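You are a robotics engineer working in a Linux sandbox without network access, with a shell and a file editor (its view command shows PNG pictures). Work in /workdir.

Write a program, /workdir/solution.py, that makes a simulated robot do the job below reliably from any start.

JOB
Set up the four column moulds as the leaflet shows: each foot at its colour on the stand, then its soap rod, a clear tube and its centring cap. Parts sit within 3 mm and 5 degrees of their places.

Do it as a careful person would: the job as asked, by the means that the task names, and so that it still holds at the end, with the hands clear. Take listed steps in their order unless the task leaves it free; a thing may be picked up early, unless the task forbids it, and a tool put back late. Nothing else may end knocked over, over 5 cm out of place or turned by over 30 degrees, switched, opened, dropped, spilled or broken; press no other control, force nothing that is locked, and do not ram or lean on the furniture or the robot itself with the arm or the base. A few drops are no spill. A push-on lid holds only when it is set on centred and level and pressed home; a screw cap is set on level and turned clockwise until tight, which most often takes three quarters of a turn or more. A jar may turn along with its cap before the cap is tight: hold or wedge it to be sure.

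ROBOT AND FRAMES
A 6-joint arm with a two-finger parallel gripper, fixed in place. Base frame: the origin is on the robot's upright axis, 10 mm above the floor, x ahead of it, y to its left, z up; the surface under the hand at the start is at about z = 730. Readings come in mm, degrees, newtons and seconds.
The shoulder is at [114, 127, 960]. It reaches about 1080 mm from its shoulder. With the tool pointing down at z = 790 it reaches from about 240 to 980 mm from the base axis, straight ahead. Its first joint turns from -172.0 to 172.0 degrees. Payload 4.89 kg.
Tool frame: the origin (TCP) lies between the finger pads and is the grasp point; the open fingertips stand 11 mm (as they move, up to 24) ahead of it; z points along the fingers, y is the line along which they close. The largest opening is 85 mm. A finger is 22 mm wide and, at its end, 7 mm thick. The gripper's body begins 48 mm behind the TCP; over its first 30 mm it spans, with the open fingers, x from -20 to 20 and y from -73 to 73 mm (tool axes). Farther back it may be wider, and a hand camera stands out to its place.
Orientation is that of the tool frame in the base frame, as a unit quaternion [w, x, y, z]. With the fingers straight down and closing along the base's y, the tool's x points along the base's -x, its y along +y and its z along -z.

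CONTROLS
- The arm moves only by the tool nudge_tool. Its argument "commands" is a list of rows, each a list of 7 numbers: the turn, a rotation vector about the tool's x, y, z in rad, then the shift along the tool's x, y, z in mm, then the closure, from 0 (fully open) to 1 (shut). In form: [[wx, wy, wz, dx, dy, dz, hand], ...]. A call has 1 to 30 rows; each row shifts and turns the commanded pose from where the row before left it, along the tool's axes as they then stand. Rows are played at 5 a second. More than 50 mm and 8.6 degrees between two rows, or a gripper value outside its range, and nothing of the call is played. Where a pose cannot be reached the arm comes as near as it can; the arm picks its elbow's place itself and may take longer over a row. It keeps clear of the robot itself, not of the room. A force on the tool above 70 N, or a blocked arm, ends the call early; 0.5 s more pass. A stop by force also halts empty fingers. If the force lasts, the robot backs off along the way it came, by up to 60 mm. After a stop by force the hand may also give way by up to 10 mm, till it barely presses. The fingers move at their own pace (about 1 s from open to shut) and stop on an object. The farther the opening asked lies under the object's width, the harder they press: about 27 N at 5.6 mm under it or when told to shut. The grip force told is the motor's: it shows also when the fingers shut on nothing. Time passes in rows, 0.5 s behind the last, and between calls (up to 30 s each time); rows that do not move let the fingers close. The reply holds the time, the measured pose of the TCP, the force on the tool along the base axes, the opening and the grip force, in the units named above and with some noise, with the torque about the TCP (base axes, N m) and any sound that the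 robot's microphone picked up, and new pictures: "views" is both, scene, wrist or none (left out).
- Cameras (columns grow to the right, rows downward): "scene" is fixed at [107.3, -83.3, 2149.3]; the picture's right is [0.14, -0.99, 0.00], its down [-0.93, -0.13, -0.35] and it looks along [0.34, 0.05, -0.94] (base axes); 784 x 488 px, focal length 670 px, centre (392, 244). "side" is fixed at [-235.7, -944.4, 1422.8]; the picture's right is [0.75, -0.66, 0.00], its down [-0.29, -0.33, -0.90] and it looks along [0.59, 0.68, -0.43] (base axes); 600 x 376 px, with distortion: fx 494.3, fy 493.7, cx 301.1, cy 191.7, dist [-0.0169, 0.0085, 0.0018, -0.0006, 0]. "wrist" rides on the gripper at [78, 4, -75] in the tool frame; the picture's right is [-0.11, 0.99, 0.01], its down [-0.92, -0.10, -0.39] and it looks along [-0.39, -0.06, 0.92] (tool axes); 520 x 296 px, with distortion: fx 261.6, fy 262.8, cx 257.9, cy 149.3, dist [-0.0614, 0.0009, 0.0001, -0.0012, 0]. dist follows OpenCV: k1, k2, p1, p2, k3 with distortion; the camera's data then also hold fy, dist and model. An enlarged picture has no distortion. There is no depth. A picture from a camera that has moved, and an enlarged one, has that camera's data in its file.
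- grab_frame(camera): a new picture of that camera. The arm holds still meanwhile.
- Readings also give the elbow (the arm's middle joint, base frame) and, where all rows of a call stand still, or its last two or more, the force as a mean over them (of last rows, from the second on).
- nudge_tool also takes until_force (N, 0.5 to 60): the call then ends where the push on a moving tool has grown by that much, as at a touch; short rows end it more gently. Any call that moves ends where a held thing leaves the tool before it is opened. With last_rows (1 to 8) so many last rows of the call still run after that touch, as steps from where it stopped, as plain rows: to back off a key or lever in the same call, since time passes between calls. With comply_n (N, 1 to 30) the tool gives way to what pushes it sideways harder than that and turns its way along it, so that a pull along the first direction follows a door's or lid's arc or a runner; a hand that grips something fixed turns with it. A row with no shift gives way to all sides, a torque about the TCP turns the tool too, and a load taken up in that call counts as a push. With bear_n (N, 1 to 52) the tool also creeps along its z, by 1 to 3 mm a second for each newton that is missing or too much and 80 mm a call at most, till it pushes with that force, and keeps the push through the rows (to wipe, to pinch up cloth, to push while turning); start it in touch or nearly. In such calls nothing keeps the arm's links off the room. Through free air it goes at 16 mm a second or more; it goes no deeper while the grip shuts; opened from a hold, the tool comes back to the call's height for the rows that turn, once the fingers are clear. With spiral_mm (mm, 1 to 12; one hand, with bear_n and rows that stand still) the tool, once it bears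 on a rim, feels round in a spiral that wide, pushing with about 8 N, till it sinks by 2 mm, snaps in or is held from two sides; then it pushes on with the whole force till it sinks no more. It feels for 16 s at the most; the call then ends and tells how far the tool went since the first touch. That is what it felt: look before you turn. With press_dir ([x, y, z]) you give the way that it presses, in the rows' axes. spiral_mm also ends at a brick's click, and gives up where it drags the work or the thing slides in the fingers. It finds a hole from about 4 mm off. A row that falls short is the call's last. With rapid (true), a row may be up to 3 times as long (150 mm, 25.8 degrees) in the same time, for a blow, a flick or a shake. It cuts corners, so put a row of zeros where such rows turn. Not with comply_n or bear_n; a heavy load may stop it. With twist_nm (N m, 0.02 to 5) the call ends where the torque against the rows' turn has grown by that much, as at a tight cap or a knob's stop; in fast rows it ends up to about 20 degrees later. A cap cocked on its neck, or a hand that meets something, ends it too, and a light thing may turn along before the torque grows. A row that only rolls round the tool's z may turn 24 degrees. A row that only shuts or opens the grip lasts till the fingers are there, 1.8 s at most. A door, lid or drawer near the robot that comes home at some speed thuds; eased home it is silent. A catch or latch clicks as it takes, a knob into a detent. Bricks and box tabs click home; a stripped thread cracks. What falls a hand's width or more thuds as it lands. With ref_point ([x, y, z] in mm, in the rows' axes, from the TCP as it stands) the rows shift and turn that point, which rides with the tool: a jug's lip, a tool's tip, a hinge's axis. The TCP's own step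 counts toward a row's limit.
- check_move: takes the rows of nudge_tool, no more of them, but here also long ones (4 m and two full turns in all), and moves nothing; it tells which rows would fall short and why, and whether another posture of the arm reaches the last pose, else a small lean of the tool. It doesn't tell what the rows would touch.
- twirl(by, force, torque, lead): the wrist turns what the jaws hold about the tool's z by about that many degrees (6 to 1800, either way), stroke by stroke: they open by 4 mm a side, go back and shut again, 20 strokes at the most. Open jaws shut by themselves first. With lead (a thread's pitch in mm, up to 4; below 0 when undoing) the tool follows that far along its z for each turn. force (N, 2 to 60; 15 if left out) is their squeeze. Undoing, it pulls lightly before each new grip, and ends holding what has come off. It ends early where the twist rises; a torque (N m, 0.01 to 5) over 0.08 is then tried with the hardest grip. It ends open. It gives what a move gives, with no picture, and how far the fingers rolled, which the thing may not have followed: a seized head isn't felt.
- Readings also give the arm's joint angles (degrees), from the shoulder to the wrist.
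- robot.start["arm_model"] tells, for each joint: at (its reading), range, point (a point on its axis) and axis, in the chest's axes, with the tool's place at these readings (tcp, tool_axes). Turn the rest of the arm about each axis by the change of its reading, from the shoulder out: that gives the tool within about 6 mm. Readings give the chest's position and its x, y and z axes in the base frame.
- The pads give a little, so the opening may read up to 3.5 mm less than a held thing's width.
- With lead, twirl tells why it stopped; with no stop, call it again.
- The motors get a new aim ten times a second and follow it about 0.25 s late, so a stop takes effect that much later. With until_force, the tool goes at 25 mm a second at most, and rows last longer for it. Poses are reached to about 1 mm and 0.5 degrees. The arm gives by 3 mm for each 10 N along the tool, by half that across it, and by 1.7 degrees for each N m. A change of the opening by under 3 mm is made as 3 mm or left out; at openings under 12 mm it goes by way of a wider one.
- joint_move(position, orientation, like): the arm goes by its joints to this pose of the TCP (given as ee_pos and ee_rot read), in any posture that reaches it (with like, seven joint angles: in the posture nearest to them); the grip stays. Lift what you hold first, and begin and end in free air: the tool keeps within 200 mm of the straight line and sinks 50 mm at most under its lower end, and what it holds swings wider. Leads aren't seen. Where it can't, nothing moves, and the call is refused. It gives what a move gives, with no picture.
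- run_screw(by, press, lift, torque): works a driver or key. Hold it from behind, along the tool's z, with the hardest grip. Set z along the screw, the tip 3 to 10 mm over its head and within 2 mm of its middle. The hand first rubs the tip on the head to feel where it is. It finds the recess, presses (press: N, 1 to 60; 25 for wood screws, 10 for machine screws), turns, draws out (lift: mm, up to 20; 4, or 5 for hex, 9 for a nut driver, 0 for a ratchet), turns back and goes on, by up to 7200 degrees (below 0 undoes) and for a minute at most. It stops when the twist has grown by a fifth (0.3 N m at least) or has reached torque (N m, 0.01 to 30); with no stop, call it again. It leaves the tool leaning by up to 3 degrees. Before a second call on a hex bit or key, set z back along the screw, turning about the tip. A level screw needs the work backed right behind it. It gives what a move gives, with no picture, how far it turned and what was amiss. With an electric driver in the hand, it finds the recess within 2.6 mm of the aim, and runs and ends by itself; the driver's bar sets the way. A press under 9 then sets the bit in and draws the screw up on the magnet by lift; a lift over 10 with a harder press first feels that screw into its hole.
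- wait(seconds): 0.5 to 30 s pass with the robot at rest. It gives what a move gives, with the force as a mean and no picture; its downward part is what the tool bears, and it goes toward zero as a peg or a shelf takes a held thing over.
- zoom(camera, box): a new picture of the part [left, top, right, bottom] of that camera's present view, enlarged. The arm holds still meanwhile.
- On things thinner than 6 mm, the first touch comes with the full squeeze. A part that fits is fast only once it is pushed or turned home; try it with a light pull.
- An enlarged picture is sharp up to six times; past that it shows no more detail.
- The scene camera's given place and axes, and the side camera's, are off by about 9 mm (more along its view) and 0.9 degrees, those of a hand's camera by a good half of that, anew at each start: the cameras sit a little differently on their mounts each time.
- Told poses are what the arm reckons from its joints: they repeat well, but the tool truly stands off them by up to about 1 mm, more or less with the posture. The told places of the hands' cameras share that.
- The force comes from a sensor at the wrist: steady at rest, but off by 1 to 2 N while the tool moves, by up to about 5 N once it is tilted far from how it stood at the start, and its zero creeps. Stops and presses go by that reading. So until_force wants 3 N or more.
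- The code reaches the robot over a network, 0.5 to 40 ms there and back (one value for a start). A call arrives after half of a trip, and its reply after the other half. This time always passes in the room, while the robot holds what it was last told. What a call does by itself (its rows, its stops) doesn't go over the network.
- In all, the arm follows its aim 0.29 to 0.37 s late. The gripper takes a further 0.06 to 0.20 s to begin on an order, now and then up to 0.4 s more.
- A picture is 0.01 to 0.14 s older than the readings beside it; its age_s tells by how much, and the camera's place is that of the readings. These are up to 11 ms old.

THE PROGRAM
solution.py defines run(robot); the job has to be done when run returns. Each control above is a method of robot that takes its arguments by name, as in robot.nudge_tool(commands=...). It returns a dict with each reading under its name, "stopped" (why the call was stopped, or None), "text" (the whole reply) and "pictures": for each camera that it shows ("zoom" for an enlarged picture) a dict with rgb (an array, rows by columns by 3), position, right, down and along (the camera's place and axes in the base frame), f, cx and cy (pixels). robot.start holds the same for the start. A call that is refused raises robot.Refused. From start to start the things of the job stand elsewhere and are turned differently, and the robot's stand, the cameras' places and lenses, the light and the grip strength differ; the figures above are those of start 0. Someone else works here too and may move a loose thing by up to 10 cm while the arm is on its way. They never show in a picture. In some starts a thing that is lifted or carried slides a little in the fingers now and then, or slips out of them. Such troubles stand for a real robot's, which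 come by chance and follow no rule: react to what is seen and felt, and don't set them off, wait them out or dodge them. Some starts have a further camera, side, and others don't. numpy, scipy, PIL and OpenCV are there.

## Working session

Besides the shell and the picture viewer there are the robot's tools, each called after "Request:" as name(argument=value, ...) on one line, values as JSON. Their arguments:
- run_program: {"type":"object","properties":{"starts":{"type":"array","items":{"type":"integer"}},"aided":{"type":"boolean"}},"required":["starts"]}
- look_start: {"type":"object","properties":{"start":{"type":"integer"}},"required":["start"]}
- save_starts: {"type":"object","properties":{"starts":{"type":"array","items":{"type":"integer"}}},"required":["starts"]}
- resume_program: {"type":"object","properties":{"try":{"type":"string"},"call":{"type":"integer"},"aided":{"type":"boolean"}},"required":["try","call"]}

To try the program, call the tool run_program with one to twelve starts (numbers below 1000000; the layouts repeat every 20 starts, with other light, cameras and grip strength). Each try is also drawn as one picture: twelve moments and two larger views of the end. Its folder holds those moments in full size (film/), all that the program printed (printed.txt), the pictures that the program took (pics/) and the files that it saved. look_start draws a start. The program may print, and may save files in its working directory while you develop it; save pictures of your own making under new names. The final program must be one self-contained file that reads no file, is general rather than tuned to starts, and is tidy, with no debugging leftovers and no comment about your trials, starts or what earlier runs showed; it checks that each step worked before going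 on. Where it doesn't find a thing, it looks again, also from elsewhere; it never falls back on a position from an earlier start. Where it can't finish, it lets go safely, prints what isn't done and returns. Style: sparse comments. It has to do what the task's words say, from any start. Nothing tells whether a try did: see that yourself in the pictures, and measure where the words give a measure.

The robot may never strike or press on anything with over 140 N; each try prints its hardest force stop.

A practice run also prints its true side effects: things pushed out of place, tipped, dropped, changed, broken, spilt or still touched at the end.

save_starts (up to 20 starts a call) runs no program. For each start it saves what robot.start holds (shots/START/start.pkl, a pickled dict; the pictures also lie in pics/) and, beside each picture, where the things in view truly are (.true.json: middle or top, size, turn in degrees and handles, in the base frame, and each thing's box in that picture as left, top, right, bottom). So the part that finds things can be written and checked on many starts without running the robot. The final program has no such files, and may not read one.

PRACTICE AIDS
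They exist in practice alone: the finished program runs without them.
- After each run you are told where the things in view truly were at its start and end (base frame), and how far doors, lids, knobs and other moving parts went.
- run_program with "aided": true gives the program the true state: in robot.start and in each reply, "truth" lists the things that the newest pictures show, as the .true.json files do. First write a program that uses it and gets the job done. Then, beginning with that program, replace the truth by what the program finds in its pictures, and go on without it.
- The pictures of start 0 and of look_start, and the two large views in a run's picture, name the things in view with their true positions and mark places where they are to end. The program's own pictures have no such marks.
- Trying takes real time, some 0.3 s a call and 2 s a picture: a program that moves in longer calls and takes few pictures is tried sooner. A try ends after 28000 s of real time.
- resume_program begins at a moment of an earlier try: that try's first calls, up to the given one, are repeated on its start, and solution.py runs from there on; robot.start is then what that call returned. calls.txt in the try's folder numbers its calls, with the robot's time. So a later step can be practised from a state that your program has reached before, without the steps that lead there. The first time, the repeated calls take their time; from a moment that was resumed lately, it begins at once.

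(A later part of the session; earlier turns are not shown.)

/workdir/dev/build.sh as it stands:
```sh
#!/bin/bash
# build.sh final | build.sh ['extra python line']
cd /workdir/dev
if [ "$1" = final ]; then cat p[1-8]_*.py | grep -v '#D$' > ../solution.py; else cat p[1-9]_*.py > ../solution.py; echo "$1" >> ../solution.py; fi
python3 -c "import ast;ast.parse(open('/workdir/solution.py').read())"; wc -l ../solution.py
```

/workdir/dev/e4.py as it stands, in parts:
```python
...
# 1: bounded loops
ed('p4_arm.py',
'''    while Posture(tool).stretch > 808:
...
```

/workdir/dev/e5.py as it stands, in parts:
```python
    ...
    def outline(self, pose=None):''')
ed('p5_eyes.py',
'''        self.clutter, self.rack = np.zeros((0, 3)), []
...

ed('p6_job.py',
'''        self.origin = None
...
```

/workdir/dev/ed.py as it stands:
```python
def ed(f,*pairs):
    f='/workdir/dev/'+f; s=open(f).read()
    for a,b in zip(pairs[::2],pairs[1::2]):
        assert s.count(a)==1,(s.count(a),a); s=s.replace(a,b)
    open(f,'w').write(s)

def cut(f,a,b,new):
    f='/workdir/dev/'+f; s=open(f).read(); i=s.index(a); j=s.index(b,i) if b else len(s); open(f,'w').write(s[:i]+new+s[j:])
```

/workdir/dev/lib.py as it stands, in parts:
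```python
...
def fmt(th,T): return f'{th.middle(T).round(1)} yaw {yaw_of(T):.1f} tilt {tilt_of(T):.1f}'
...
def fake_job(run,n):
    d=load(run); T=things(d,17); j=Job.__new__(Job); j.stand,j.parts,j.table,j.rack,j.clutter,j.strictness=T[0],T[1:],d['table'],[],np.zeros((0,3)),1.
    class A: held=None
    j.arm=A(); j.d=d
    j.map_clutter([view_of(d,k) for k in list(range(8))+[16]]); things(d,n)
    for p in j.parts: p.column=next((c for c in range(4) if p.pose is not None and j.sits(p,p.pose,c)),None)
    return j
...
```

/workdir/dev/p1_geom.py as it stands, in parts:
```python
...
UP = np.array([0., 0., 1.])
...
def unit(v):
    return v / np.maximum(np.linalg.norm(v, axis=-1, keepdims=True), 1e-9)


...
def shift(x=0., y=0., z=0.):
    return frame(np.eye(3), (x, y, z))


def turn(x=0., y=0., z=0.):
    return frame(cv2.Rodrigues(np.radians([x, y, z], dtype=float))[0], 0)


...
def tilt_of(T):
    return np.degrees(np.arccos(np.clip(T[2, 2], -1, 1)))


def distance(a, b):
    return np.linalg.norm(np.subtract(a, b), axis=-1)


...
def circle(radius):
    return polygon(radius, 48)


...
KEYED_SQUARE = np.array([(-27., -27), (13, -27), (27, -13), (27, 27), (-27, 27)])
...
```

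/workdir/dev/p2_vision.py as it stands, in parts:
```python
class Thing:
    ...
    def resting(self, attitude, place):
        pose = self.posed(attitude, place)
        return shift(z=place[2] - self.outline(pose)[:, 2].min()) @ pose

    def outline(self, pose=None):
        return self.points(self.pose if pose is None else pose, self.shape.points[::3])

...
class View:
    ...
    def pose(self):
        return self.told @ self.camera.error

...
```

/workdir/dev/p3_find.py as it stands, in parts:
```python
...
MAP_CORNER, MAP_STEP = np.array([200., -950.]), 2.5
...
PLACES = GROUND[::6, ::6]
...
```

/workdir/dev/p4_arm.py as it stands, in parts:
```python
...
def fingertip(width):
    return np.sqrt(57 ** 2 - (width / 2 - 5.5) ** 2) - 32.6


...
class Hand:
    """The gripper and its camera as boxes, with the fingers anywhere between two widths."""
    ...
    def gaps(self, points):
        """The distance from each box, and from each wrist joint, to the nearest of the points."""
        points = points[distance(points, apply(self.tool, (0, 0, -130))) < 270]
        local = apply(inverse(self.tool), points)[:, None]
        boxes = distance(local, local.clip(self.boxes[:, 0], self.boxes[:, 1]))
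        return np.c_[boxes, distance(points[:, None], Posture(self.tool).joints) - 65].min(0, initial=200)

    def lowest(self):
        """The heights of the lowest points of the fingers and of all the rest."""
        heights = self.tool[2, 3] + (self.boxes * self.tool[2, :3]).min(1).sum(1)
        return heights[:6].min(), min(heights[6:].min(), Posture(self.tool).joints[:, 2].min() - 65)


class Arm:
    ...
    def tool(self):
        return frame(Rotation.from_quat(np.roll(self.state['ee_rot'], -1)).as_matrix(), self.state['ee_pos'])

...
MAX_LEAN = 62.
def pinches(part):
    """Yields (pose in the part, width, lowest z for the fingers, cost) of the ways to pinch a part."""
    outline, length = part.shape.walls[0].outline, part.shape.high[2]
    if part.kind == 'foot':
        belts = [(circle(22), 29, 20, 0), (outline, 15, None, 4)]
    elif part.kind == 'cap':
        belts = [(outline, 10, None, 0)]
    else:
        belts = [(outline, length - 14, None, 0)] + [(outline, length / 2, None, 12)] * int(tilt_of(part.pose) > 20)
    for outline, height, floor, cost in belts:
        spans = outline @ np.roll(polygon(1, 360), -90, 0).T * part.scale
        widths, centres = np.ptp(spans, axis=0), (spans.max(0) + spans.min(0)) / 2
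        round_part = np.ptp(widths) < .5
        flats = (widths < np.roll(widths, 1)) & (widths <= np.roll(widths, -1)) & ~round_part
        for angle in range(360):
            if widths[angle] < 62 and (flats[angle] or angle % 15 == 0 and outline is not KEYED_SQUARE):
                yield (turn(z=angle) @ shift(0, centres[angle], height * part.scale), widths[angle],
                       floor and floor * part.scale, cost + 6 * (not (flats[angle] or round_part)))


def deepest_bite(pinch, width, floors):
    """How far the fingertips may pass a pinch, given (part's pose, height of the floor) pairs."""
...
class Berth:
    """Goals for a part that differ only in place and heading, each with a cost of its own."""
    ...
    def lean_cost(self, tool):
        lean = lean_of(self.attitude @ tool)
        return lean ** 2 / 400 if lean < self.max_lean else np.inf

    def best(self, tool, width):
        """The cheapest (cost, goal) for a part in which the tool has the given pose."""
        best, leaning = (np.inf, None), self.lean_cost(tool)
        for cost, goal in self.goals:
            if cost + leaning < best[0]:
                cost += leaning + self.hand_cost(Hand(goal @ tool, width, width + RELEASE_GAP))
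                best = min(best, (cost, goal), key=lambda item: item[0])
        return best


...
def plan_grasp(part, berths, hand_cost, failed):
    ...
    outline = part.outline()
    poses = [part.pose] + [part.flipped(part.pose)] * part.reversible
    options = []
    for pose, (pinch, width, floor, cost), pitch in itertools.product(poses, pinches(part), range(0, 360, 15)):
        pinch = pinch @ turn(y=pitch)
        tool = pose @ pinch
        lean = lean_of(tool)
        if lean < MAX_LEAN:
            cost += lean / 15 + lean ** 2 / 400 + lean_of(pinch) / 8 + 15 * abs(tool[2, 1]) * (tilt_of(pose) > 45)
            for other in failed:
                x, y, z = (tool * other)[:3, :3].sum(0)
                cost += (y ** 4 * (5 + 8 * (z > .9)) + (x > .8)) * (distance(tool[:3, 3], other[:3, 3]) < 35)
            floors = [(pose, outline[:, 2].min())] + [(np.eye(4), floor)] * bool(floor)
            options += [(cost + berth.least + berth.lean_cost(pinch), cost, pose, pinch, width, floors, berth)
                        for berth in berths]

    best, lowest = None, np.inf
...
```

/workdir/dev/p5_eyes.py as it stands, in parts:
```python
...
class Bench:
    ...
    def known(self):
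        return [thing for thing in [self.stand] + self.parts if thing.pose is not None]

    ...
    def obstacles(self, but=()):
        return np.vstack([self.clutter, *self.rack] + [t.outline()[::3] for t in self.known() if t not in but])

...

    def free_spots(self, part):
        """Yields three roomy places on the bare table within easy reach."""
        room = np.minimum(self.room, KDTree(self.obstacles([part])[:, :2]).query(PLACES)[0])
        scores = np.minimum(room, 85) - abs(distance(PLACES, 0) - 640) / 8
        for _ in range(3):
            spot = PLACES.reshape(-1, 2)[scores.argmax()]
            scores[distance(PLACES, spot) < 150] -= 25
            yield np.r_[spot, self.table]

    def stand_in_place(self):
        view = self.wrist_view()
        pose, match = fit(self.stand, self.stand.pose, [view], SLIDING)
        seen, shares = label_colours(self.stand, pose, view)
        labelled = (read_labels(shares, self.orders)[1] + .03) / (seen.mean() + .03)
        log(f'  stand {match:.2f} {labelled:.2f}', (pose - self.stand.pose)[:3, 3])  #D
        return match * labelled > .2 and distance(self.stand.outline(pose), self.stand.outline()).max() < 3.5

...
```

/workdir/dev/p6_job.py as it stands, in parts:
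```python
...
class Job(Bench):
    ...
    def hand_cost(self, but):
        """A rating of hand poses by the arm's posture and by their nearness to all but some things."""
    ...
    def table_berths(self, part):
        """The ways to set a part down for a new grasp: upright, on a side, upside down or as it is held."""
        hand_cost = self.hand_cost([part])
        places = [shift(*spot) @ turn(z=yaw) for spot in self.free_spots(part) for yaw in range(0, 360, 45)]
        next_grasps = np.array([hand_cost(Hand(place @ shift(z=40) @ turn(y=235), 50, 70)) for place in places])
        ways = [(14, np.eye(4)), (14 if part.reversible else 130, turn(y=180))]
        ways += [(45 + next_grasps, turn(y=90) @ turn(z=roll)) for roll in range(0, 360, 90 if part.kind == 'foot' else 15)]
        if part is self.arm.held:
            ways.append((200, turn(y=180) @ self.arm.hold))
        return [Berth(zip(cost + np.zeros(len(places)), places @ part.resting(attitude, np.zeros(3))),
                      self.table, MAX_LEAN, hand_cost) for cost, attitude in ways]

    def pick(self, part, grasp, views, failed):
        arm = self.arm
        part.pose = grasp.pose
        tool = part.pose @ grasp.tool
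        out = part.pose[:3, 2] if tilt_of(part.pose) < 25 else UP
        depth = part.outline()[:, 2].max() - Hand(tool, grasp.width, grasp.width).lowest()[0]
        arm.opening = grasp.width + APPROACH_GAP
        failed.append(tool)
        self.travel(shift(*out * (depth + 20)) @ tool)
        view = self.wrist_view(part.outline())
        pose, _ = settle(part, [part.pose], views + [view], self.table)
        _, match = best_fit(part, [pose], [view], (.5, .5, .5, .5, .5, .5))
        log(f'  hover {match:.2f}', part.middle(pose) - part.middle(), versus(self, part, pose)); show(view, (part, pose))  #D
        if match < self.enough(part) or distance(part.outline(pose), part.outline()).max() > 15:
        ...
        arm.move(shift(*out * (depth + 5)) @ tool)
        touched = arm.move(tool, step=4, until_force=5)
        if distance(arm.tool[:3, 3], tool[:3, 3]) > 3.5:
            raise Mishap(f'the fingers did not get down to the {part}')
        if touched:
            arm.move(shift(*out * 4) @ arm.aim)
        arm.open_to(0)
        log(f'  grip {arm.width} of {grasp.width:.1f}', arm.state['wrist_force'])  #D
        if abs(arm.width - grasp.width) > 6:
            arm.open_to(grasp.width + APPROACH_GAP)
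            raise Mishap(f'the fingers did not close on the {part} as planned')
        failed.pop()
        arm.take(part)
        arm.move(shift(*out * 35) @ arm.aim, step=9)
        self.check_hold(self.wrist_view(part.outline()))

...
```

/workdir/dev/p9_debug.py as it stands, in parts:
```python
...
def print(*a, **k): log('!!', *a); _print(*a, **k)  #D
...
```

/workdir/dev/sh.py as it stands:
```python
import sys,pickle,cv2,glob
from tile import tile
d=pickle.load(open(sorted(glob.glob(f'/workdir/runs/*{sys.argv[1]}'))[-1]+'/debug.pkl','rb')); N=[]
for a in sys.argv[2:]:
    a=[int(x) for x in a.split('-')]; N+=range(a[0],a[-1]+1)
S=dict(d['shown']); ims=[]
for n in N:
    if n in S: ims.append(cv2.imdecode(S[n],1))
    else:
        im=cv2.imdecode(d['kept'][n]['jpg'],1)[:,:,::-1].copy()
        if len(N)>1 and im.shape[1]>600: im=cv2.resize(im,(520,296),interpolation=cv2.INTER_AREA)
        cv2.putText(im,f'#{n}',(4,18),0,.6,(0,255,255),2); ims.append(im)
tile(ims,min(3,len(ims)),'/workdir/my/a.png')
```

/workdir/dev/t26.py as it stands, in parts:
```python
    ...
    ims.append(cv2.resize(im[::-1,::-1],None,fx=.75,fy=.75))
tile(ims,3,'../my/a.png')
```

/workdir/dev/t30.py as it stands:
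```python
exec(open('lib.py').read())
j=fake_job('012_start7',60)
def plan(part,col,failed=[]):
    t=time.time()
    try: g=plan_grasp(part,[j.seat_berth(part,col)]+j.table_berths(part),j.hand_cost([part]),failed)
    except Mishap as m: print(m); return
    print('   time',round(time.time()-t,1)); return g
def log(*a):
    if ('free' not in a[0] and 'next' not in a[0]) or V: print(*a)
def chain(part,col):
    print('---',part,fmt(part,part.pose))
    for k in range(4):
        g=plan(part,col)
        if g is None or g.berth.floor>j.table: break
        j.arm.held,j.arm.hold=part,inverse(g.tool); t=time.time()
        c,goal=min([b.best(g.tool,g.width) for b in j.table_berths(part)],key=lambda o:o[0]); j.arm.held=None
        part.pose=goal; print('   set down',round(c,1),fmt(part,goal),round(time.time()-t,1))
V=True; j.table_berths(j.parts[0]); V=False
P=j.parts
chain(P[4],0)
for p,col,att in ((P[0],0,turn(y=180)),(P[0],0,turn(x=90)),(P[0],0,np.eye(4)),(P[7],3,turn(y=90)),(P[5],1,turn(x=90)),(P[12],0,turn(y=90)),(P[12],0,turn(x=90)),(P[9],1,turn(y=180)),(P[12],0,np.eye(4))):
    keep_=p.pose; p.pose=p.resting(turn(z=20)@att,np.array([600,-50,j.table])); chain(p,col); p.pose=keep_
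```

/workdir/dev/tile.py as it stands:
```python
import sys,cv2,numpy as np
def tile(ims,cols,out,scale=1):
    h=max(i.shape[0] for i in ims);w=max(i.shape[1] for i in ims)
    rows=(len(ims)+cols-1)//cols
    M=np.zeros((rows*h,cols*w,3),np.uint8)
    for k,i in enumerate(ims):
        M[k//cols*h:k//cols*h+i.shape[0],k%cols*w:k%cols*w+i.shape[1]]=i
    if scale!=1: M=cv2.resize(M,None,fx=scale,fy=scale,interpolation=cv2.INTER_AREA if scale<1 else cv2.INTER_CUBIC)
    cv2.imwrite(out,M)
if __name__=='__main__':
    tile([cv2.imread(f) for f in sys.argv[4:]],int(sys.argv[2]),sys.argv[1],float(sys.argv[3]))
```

```bash
cd /workdir/runs/013_start9 && n=$(grep -n 'yellow cap left' log.txt | head -1| cut -d: -f1); sed -n "$((n-8)),+52p" log.txt | grep -v "spot.* 0\.[01]" | cut -c1-130; cd ../../dev; python3 sh.py 013_start17 67-70 74 78 103 106 107
```

```text
787   confirm tube 0.55 [0.9] [-0.9 -1.0  0.0] #142 t0.3 ERR [ 0.4 -1.3 -1.7] 5.0
787 == cap 0
800   inspect yellow cap 0.51 #143 t0.7 ERR [ 0.3 -0.7 -1.9] -0.2
800   plan cost 0.1 lean 1 0 w 54.1 berth 0 at [-0.0  0.0 22.2]
806   hover 0.60 [-0.3 -0.2  1.0] #144 t0.5 ERR [-0.0 -0.9 -0.9] -0.2
813   grip 53.5 of 54.1 [0.4, -0.4, 0.5]
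815   hold 0.58 [-0.0 -0.6 -0.4] [ 0.0 -0.3 -0.0] #145 t0.6 ERR [ 0.8 -1.6 -0.2] -0.1
817    stop row 8: the held thing left the too [611.4, 233.8, 933.7] [-0.4, -0.9, -1.1] 2.5
817 !! yellow column: the yellow cap left the fingers
821 == cap 0
823   confirm tube 0.50 [0.8] [-0.1 -1.2 -0.5] #146 t0.4 ERR [ 0.3 -0.4 -2.2] -4.2
826   spot yellow cap 0.38 #147 t35.2 ERR [  3.9   2.3 -11.4] 35.6
840   examine yellow cap 0.51 #150 t179.5 ERR [ 0.6 -0.5 -1.8] -16.3
840   plan cost 152.9 lean 1 0 w 54.1 berth 2 at [ 0.0  0.0 -7.3]
862   hover 0.63 [ 0.1 -0.1  0.3] #151 t179.8 ERR [ 0.7 -0.6 -1.5] -12.7
871   grip 53.2 of 54.1 [-0.5, -1.4, 4.2]
873   hold 0.59 [ 0.3 -0.4 -0.9] [-0.2 -0.3 -0.2] #152 t179.3 ERR [ 0.1 -1.1 -0.6] -1.5
873   set down cost 130.0 lean 0 tilt 180 [ 680.0 -155.0  755.5]
877   hold 0.58 [-0.0 -0.1  0.0] [-0.2  0.1 -0.0] #153 t179.8 ERR [-0.1 -1.5 -0.8] -2.0
884   hold 0.60 [-0.0 -0.0  0.0] [-0.0  0.1 -0.1] #154 t179.8 ERR [-0.3 -1.4 -0.6] -30.8
888    stop row 13: the force on the tool chan [680.6, -154.6, 764.6] [-0.1, -0.8, 0.3] 53.2
888   down [-0.3  0.1  1.7] 0.17274585703021564
903   examine yellow cap 0.47 #157 t179.2 ERR [ 0.4 -0.9 -1.6] -15.5
903   plan cost 153.0 lean 1 0 w 54.1 berth 2 at [ 0.0  0.0 -7.3]
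927   hover 0.61 [ 0.1 -0.1  0.1] #158 t179.1 ERR [ 0.4 -1.0 -1.6] -34.6
935   grip 53.5 of 54.1 [-0.6, -0.5, 4.9]
937   hold 0.58 [ 0.5 -1.0 -0.7] [-0.0  0.1 -0.3] #159 t179.1 ERR [ 0.6 -1.0 -0.7] -23.8
937   set down cost 130.0 lean 0 tilt 180 [ 680.0 -155.0  755.5]
940   hold 0.57 [ 0.1  0.1 -0.2] [0.4 0.2 0.2] #160 t179.9 ERR [-0.8 -1.2 -0.2] -23.7
947   hold 0.61 [-0.1 -0.1  0.2] [-0.2  0.0 -0.2] #161 t179.9 ERR [-0.5 -1.1 -0.2] -12.3
950    stop row 12: the force on the tool chan [681.7, -155.7, 764.2] [-0.1, -0.9, 0.1] 52.8
950   down [ 0.9 -0.6  1.3] 0.1966590528795783
966   examine yellow cap 0.51 #164 t179.1 at [ 680.9 -154.1  748.4] y-178.1
966   plan cost 153.0 lean 1 0 w 54.1 berth 2 at [-0.0  0.0 -7.3]
988   hover 0.61 [ 0.1 -0.1 -0.1] #165 t179.0 at [ 681.0 -154.2  748.4] y159.3
996   grip 53.2 of 54.1 [0.6, 0.5, 4.5]
998   hold 0.57 [ 0.6 -0.0 -1.1] [-0.0  0.1  0.1] #166 t179.1 ERR [-0.4 -1.1 -0.7] -23.7
998   set down cost 130.0 lean 0 tilt 180 [ 680.0 -155.0  755.5]
1002   hold 0.57 [-0.1 -0.1  0.0] [-0.2  0.2 -0.1] #167 t179.8 ERR [-0.3 -1.4 -0.3] 19.8
1009   hold 0.59 [-0.2 -0.1  1.0] [-0.0  0.0  3.5] #168 t179.7 ERR [-0.4 -1.2 -0.2] 0.5
1012    stop row 12: the force on the tool chan [679.9, -155.0, 765.5] [0.0, -0.2, 0.7] 52.8
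1012   down [-0.4 -0.4  1.7] 0.28137381393433386
1028   examine yellow cap 0.53 #171 t179.1 ERR [ 0.1 -0.4 -1.8] 32.4
1028   plan cost 153.0 lean 1 0 w 54.1 berth 2 at [ 0.0  0.0 -7.3]
1051   hover 0.62 [ 0.1 -0.0  0.3] #172 t178.9 ERR [ 0.2 -0.4 -1.5] 22.0
1059   grip 53.2 of 54.1 [-0.4, -0.8, 3.1]
1061   hold 0.58 [ 0.6  0.5 -0.7] [-0.0  0.3  0.1] #173 t179.1 ERR [ 0.4 -1.4 -0.9] 27.7
1061   set down cost 130.0 lean 0 tilt 180 [ 680.0 -155.0  755.5]
1064   hold 0.58 [ 0.1 -0.1 -0.1] [-0.1  0.1 -0.0] #174 t179.8 ERR [-0.1 -1.0 -1.0] -12.7
1071   hold 0.59 [-0.1 -0.0  0.1] [0.0 0.1 0.0] #175 t179.7 ERR [ 0.3 -1.4 -0.7] 8.9
1074    stop row 12: the force on the tool chan [680.6, -155.1, 764.5] [0.0, -0.5, 0.2] 53.2
1074   down [ 0.5 -0.5  1.5] 0.16843849224881344
1078 !! yellow column: the yellow cap does not sit in its place
```

View /workdir/my/a.png

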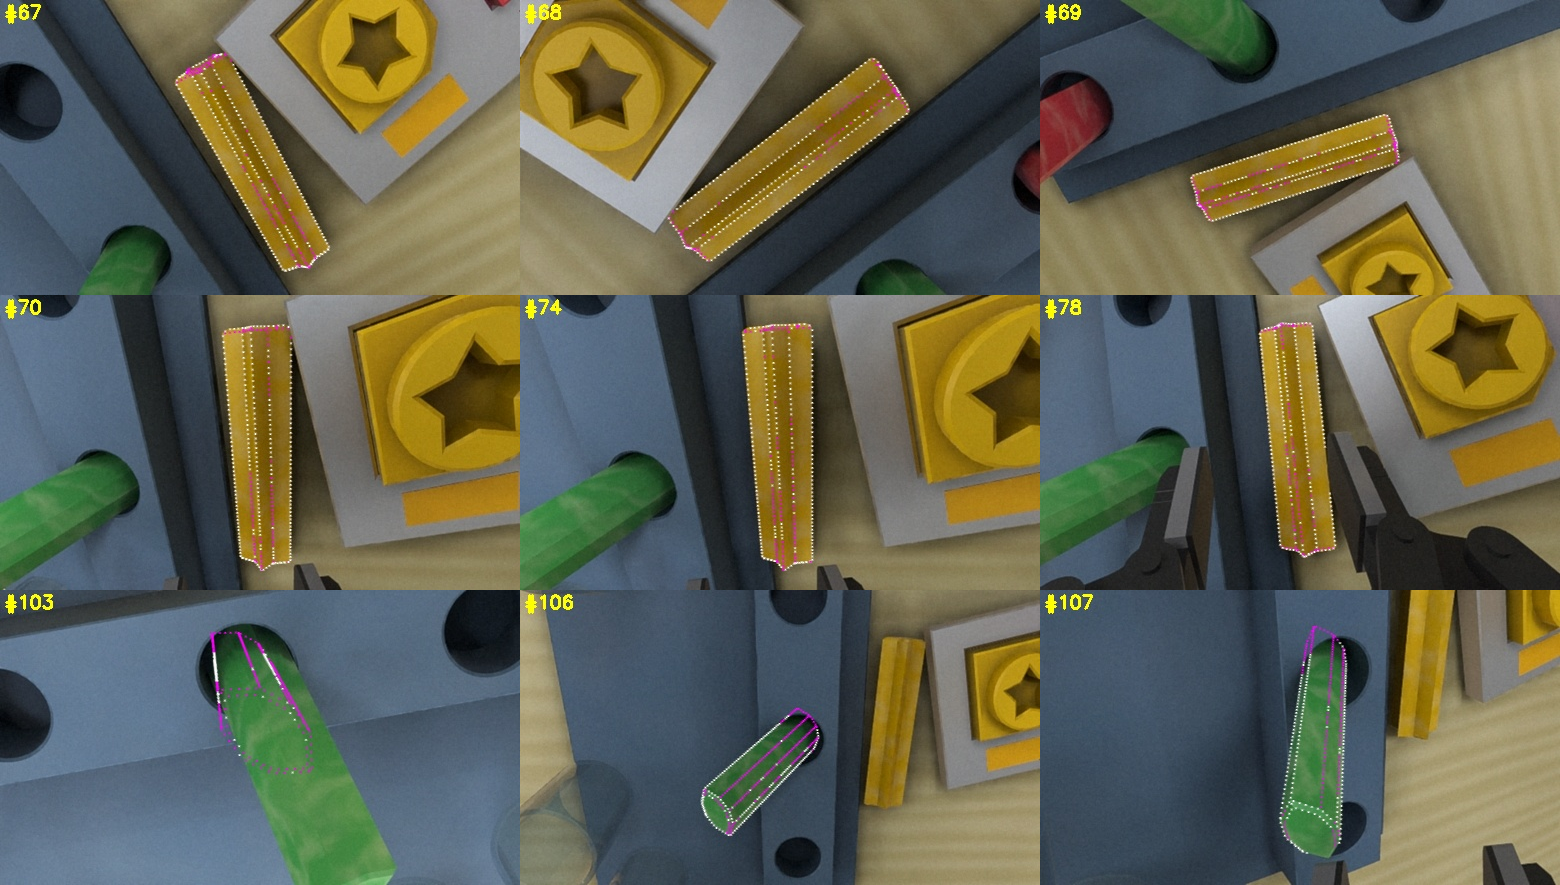

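```bash
cd /workdir/dev && cat > t31.py <<'EOF'
exec(open('lib.py').read())
j=fake_job('013_start9',158)
p=j.parts[8]; print(fmt(p,p.pose),j.table,p.scale)
print(list(j.free_spots(p)))
B=j.table_berths(p); print([round(c) if c<1e9 else c for c,_ in B[3].goals])
hc=j.hand_cost([p])
pin=list(pinches(p))
for pinch,w,fl,c in pin[::4]:
  for pitch in (120,135,150,210,225,240):
    q=pinch@turn(y=pitch); b=min(B[2:],key=lambda b:b.lean_cost(q))
    bite=deepest_bite(q,w,[(p.pose,p.outline()[:,2].min()),(b.attitude,b.floor)]); t=q@shift(z=bite-fingertip(w))
    h=Hand(p.pose@t,w,w+17); g=Hand(b.attitude@t,w,w+10)
    print(pitch,'bite %.1f here %.1f low %.1f there %.1f low %.1f self %.1f'%(bite,hc(h),h.lowest()[1]-j.table,b.best(t,w)[0],max(Hand(a@t,w,w).lowest()[1] for _,a in b.goals)-j.table,Hand(p.pose@t,w+4,w+4).gaps(p.outline()).min()))
  if pinch is pin[4][0]: break
EOF
python3 t31.py; n=$(grep -n '== rod 0' ../runs/013_start17/log.txt | tail -2 | head -1 | cut -d: -f1); sed -n "$n,+26p" ../runs/013_start17/log.txt | cut -c1-120; grep -h "plan cost" ../runs/013_start1[257]/log.txt | grep -v "lean [01] 0 " | cut -c1-90
```

```text
[ 680.4 -153.9  748.4] yaw -51.5 tilt 179.2 740.5635136224798 0.9323556962004618
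[array([500.  , 460.  , 740.56]), array([ 500.  , -515.  ,  740.56]), array([ 680.  , -155.  ,  740.56])]
[45, 45, 45, 45, 45, 45, 46, 46, 48, 112, 178, 178, 179, 247, 247, 332, 385, 442, 450, 451, 510, np.float64(inf), np.float64(inf), np.float64(inf)]
120 bite -602.0 here inf low -492.5 there 47.9 low 597.4 self 200.0
135 bite -426.8 here inf low -608.7 there 50.7 low 362.9 self 200.0
150 bite -198.7 here inf low -506.5 there 54.4 low 131.3 self 200.0
210 bite -202.3 here inf low -460.8 there 54.5 low 82.5 self 200.0
225 bite -429.8 here inf low -547.4 there 50.7 low 321.1 self 200.0
240 bite -604.1 here inf low -490.7 there 47.8 low 577.0 self 200.0
120 bite -590.7 here inf low -477.0 there 47.9 low 587.6 self 200.0
135 bite -418.5 here inf low -534.8 there 50.7 low 357.0 self 200.0
150 bite -192.7 here inf low -450.3 there 54.4 low 128.3 self 200.0
210 bite -170.9 here inf low -436.6 there 54.5 low 66.8 self 200.0
225 bite -400.7 here inf low -533.1 there 50.7 low 300.6 self 200.0
240 bite -578.1 here inf low -487.5 there 47.8 low 554.5 self 200.0
1141 == rod 0
1154   examine yellow rod 0.62 #188 t90.0 ERR [-0.2 -1.0 -0.0] -0.3
1154   plan cost 50.4 lean 35 60 w 24.1 berth 1 at [ 23.0   1.3 102.7]
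1170   hover 0.67 [ 0.0 -0.0 -0.0] #189 t90.0 ERR [-0.2 -1.0 -0.1] -0.4
1177   grip 15.7 of 24.1 [1.8, 1.0, 3.9]
1179 !! yellow column: the fingers did not close on the yellow rod as planned
1181 == rod 0
1194   examine yellow rod 0.62 #192 t89.9 ERR [-0.1 -0.8 -1.0] -0.4
1194   plan cost 66.1 lean 35 60 w 24.1 berth 1 at [ 22.7   1.3 102.5]
1211   hover 0.69 [-0.0 -0.1  0.2] #193 t90.0 ERR [-0.1 -0.9 -0.7] -0.6
1218   grip 23.1 of 24.1 [1.5, 0.4, -0.3]
1220   hold 0.76 [ 7.3 -1.2 -4.7] [-14.3   5.4  -7.8] #194 t95.1 ERR [-0.7 -0.6  0.4] 6.5
1220   set down cost 46.7 lean 25 tilt 90 [643.7 391.3 752.5]
1227   hold 0.77 [-0.0  0.2 -0.5] [-0.5  0.8 -0.1] #195 t90.8 ERR [-0.6 -0.6  0.1] 32.5
1241   hold 0.78 [0.0 0.2 0.2] [-0.3 -0.0 -0.1] #196 t89.7 ERR [-0.9 -0.1 -0.6] 33.4
1244    stop row 12: the force on the tool chan [719.2, 317.4, 779.1] [1.3, 1.3, -1.0] 15.7
1244   down [ 1.2 -0.4  1.1] 0.5176760342268546
1275   examine yellow rod 0.70 #199 t89.6 ERR [-1.1 -1.4  1.0] -0.5
1275   plan cost 29.1 lean 60 30 w 25.3 berth 0 at [-12.6   3.6 112.0]
1300   hover 0.71 [ 0.2  0.5 -1.6] #200 t90.0 ERR [-0.9 -0.9 -0.6] -0.1
1307   grip 25.2 of 25.3 [3.0, 1.8, -1.7]
1308   hold 0.72 [-0.4 -0.1  0.3] [-0.3 -0.0  0.8] #201 t90.0 ERR [-0.6 -1.1 -0.8] -0.2
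1316   stand 0.60 0.75 [-0.1  0.3  0.1]
1316   hold 0.56 [ 0.1 -0.0 -0.1] [-0.1 -0.0 -0.1] #203 t0.2 ERR [1.9 0.4 0.6] -0.3
1328   hold 0.57 [ 0.2 -0.0 -0.3] [-0.0 -0.0 -0.1] #205 t0.2 ERR [1.1 0.1 0.7] 0.8
1328   support stand 0.54 [0.1 0.2 0.3] #205 t0.0 ERR [-0.6  0.5  0.6] -0.2
1328   support yellow foot 0.60 [ 0.4 -0.4  1.2] #205 t0.4 ERR [ 0.3 -0.2  0.9] -0.4
136   plan cost 3.8 lean 13 0 w 44.0 berth 0 at [ 0.0  0.0 44.0]
339   plan cost 0.4 lean 2 0 w 25.4 berth 0 at [ -0.0   1.3 104.0]
722   plan cost 43.2 lean 32 60 w 51.3 berth 1 at [ 5.4 -3.1 79.7]
371   plan cost 4.4 lean 26 0 w 24.0 berth 0 at [ 0.7 -1.0 99.2]
372   plan cost 83.7 lean 18 9 w 24.1 berth 6 at [-17.3  11.0  89.4]
416   plan cost 90.1 lean 17 0 w 24.1 berth 15 at [19.9  1.3 89.4]
460   plan cost 107.0 lean 35 30 w 24.1 berth 15 at [22.8  1.3 64.5]
500   plan cost 113.7 lean 18 0 w 24.1 berth 15 at [20.5  1.3 89.4]
544   plan cost 136.5 lean 18 0 w 24.1 berth 15 at [20.6  1.3 89.4]
667   plan cost 9.7 lean 31 15 w 15.0 berth 0 at [-0.6 -2.6 99.5]
700   plan cost 10.5 lean 16 15 w 26.6 berth 0 at [-2.6  0.0 99.0]
880   plan cost 1.5 lean 12 0 w 55.2 berth 0 at [-0.0  0.0 20.7]
984   plan cost 81.4 lean 30 60 w 55.2 berth 23 at [-5.5 -9.6 -9.6]
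1056   plan cost 25.1 lean 46 45 w 55.2 berth 0 at [-2.1 -3.6 13.7]
1154   plan cost 50.4 lean 35 60 w 24.1 berth 1 at [ 23.0   1.3 102.7]
1194   plan cost 66.1 lean 35 60 w 24.1 berth 1 at [ 22.7   1.3 102.5]
1275   plan cost 29.1 lean 60 30 w 25.3 berth 0 at [-12.6   3.6 112.0]
1410   plan cost 34.9 lean 45 45 w 48.7 berth 1 at [-4.9 -1.3 77.4]
```

```bash
cd /workdir/dev && sed -i 's/(120,135,150,210,225,240)/(-60,-45,-30,30,45,60)/' t31.py && python3 t31.py | tail -12
```

```text
-60 bite -12.0 here inf low -33.9 there 48.1 low 86.5 self 3.8
-45 bite -6.0 here inf low 0.3 there 74.6 low 65.4 self 2.1
-30 bite -2.3 here inf low 34.6 there 187.2 low 33.1 self 2.0
30 bite -2.3 here inf low 55.8 there inf low -17.5 self 2.0
45 bite -6.1 here inf low 43.1 there 76.5 low 21.6 self 2.1
60 bite -12.1 here inf low -8.3 there 50.5 low 64.4 self 3.8
-60 bite -12.1 here inf low -35.6 there 48.1 low 86.5 self 3.8
-45 bite -6.0 here inf low -1.5 there 74.5 low 65.3 self 2.1
-30 bite -2.2 here 26.0 low 32.8 there 187.2 low 33.1 self 2.0
30 bite -2.0 here 3.4 low 56.6 there inf low -17.7 self 2.0
45 bite -5.6 here 203.8 low 44.1 there 75.5 low 21.2 self 2.1
60 bite -11.3 here inf low 17.8 there 50.5 low 63.7 self 3.5
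```

```bash
cd /workdir/dev && python3 - <<'EOF'
from ed import *
cut('p5_eyes.py','    def free_spots(self, part):','    def stand_in_place','''    def free_spots(self, part):
        """Yields (cost, place) for roomy places on the bare table within easy reach."""
        room = np.minimum(self.room, KDTree(self.obstacles([part])[:, :2]).query(PLACES)[0])
        costs = 600 / room.clip(1, 100) + abs(distance(PLACES, 0) - 640) / 80
        least = costs.min()
        for _ in range(10):
            spot = PLACES.reshape(-1, 2)[costs.argmin()]
            yield costs.min() - least, np.r_[spot, self.table]
            costs[distance(PLACES, spot) < 100] = np.inf

''')
cut('p6_job.py','        places = [shift(*spot) @ turn(z=yaw)','    def pick(self','''        costs, places = map(np.array, zip(*[(cost, shift(*spot) @ turn(z=yaw))
                                            for cost, spot in self.free_spots(part) for yaw in range(0, 360, 45)]))
        next_grasps = np.array([hand_cost(Hand(place @ shift(z=40) @ turn(y=225), 50, 70)) for place in places])
        ways = [(14, np.eye(4)), (14 if part.reversible else 160, turn(y=180))]
        ways += [(45 + next_grasps, turn(y=90) @ turn(z=roll))
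                 for roll in range(0, 360, 90 if part.kind == 'foot' else 15)]
        if part is self.arm.held:
            ways.append((200, turn(y=180) @ self.arm.hold))
        return [Berth(zip(cost + costs, places @ part.resting(attitude, np.zeros(3))), self.table, MAX_LEAN, hand_cost)
                for cost, attitude in ways]

''')
ed('p6_job.py',
'''        out = part.pose[:3, 2] if tilt_of(part.pose) < 25 else UP
''','''        out = part.pose[:3, 2] if tilt_of(part.pose) < 40 else UP
        out = unit(out - tool[:3, 1] * (out @ tool[:3, 1]))
''',
"        if abs(arm.width - grasp.width) > 6:","        if not min(width for _, width, _, _ in pinches(part)) - 5 < arm.width < grasp.width + 6:")
ed('p4_arm.py',
'''    outline, length = part.shape.walls[0].outline, part.shape.high[2]
''','''    outline, length = part.shape.walls[0].outline, part.shape.high[2]
    fallen = int(part.reversible and tilt_of(part.pose) > 20)
''',
"* int(tilt_of(part.pose) > 20)","* fallen",
'''        for angle in range(360):
            if widths[angle] < 62 and (flats[angle] or angle % 15 == 0 and outline is not KEYED_SQUARE):
                yield (turn(z=angle) @ shift(0, centres[angle], height * part.scale), widths[angle],
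                       floor and floor * part.scale, cost + 6 * (not (flats[angle] or round_part)))
''','''        others = (np.arange(360) % (10 if fallen else 15) == 0) & (outline is not KEYED_SQUARE)
        for angle in np.flatnonzero((flats | others) & (widths < 62)):
            yield (turn(z=angle) @ shift(0, centres[angle], height * part.scale), widths[angle],
                   floor and floor * part.scale, cost + 6 * (not (flats[angle] or round_part)))
''',
"15 * abs(tool[2, 1])","40 * abs(tool[2, 1])",
"            if cost + leaning < best[0]:","            if cost + leaning + .02 < best[0]:")
ed('p4_arm.py',"cost + leaning + .02 <","cost + leaning <")
EOF
cat > t32.py <<'EOF'
exec(open('lib.py').read())
src=open('t30.py').read(); exec(src[src.index('def plan'):src.index('V=True')]); V=False
ims=[]
for run,n,i,c in (('013_start9',150,8,0),('013_start17',70,4,0),('013_start15',30,None,0),('013_start12',30,None,0)):
    j=fake_job(run,n+(n==150))
    im=np.dstack([np.uint8(j.room.clip(0,120)*2)]*3); im[j.map[0]>=90]=(0,0,160)
    im=cv2.resize(im,None,fx=4,fy=4,interpolation=cv2.INTER_NEAREST)
    px=lambda p:tuple(((p[:2]-MAP_CORNER)/15*4+2)[::-1].astype(int).tolist())
    for q in np.vstack([t.outline()[::3] for t in j.known()]+j.rack): cv2.circle(im,px(q),1,(255,200,0))
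    for c_,s in j.free_spots(None): cv2.putText(im,f'{c_:.0f}',px(s),0,.4,(0,255,0),1); cv2.circle(im,px(s),2,(0,255,0),-1)
    ims.append(im)
    if i: chain(j.parts[i],c)
tile(ims,2,'../my/a.png')
EOF
python3 t32.py
```

```text
--- yellow cap [635.6 308.5 756.2] yaw 123.7 tilt 179.5
  plan cost 82.9 lean 30 60 w 54.1 berth 10 at [  2.89  10.79 -10.03]
   time 4.2
   set down 56.1 [ 530.  -140.   767.6] yaw 105.0 tilt 90.0 0.4
  plan cost 19.6 lean 45 45 w 54.1 berth 0 at [ 1.13  4.22 13.69]
   time 0.3
--- yellow rod [ 666.1 -324.   750. ] yaw 12.0 tilt 89.9
  plan cost 77.5 lean 37 60 w 24.6 berth 1 at [-19.02  14.66 103.3 ]
   time 2.1
   set down 23.1 [545.  355.  790.6] yaw 90.0 tilt 0.0 0.3
  plan cost 1.4 lean 0 0 w 24.1 berth 0 at [-0.75 -1.03 99.47]
   time 0.4
```

View /workdir/my/a.png

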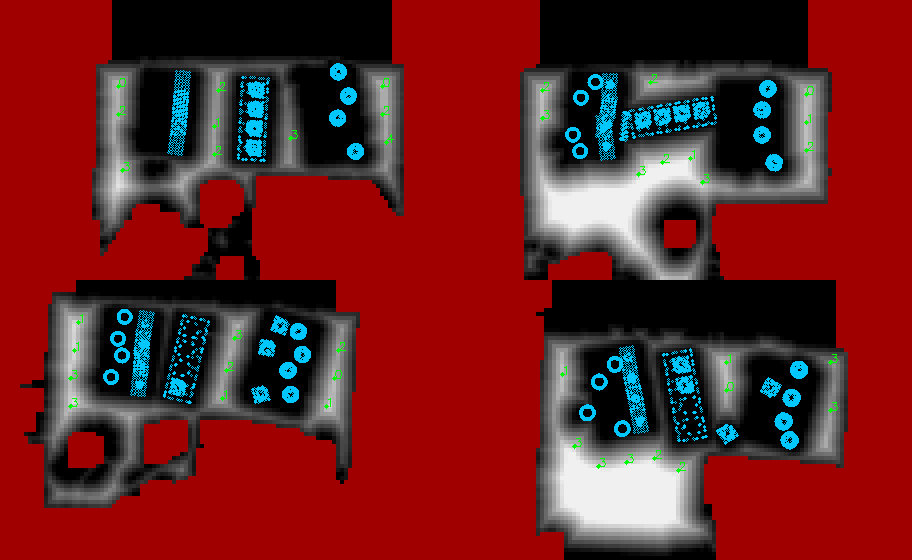

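```bash
cd /workdir/dev && python3 - <<'EOF'
from ed import *
ed('p6_job.py',"        if not min(width for _, width, _, _ in pinches(part)) - 5 < arm.width","        if not grasp.width / 2 < arm.width")
EOF
./build.sh
```

```text
1680 ../solution.py
```

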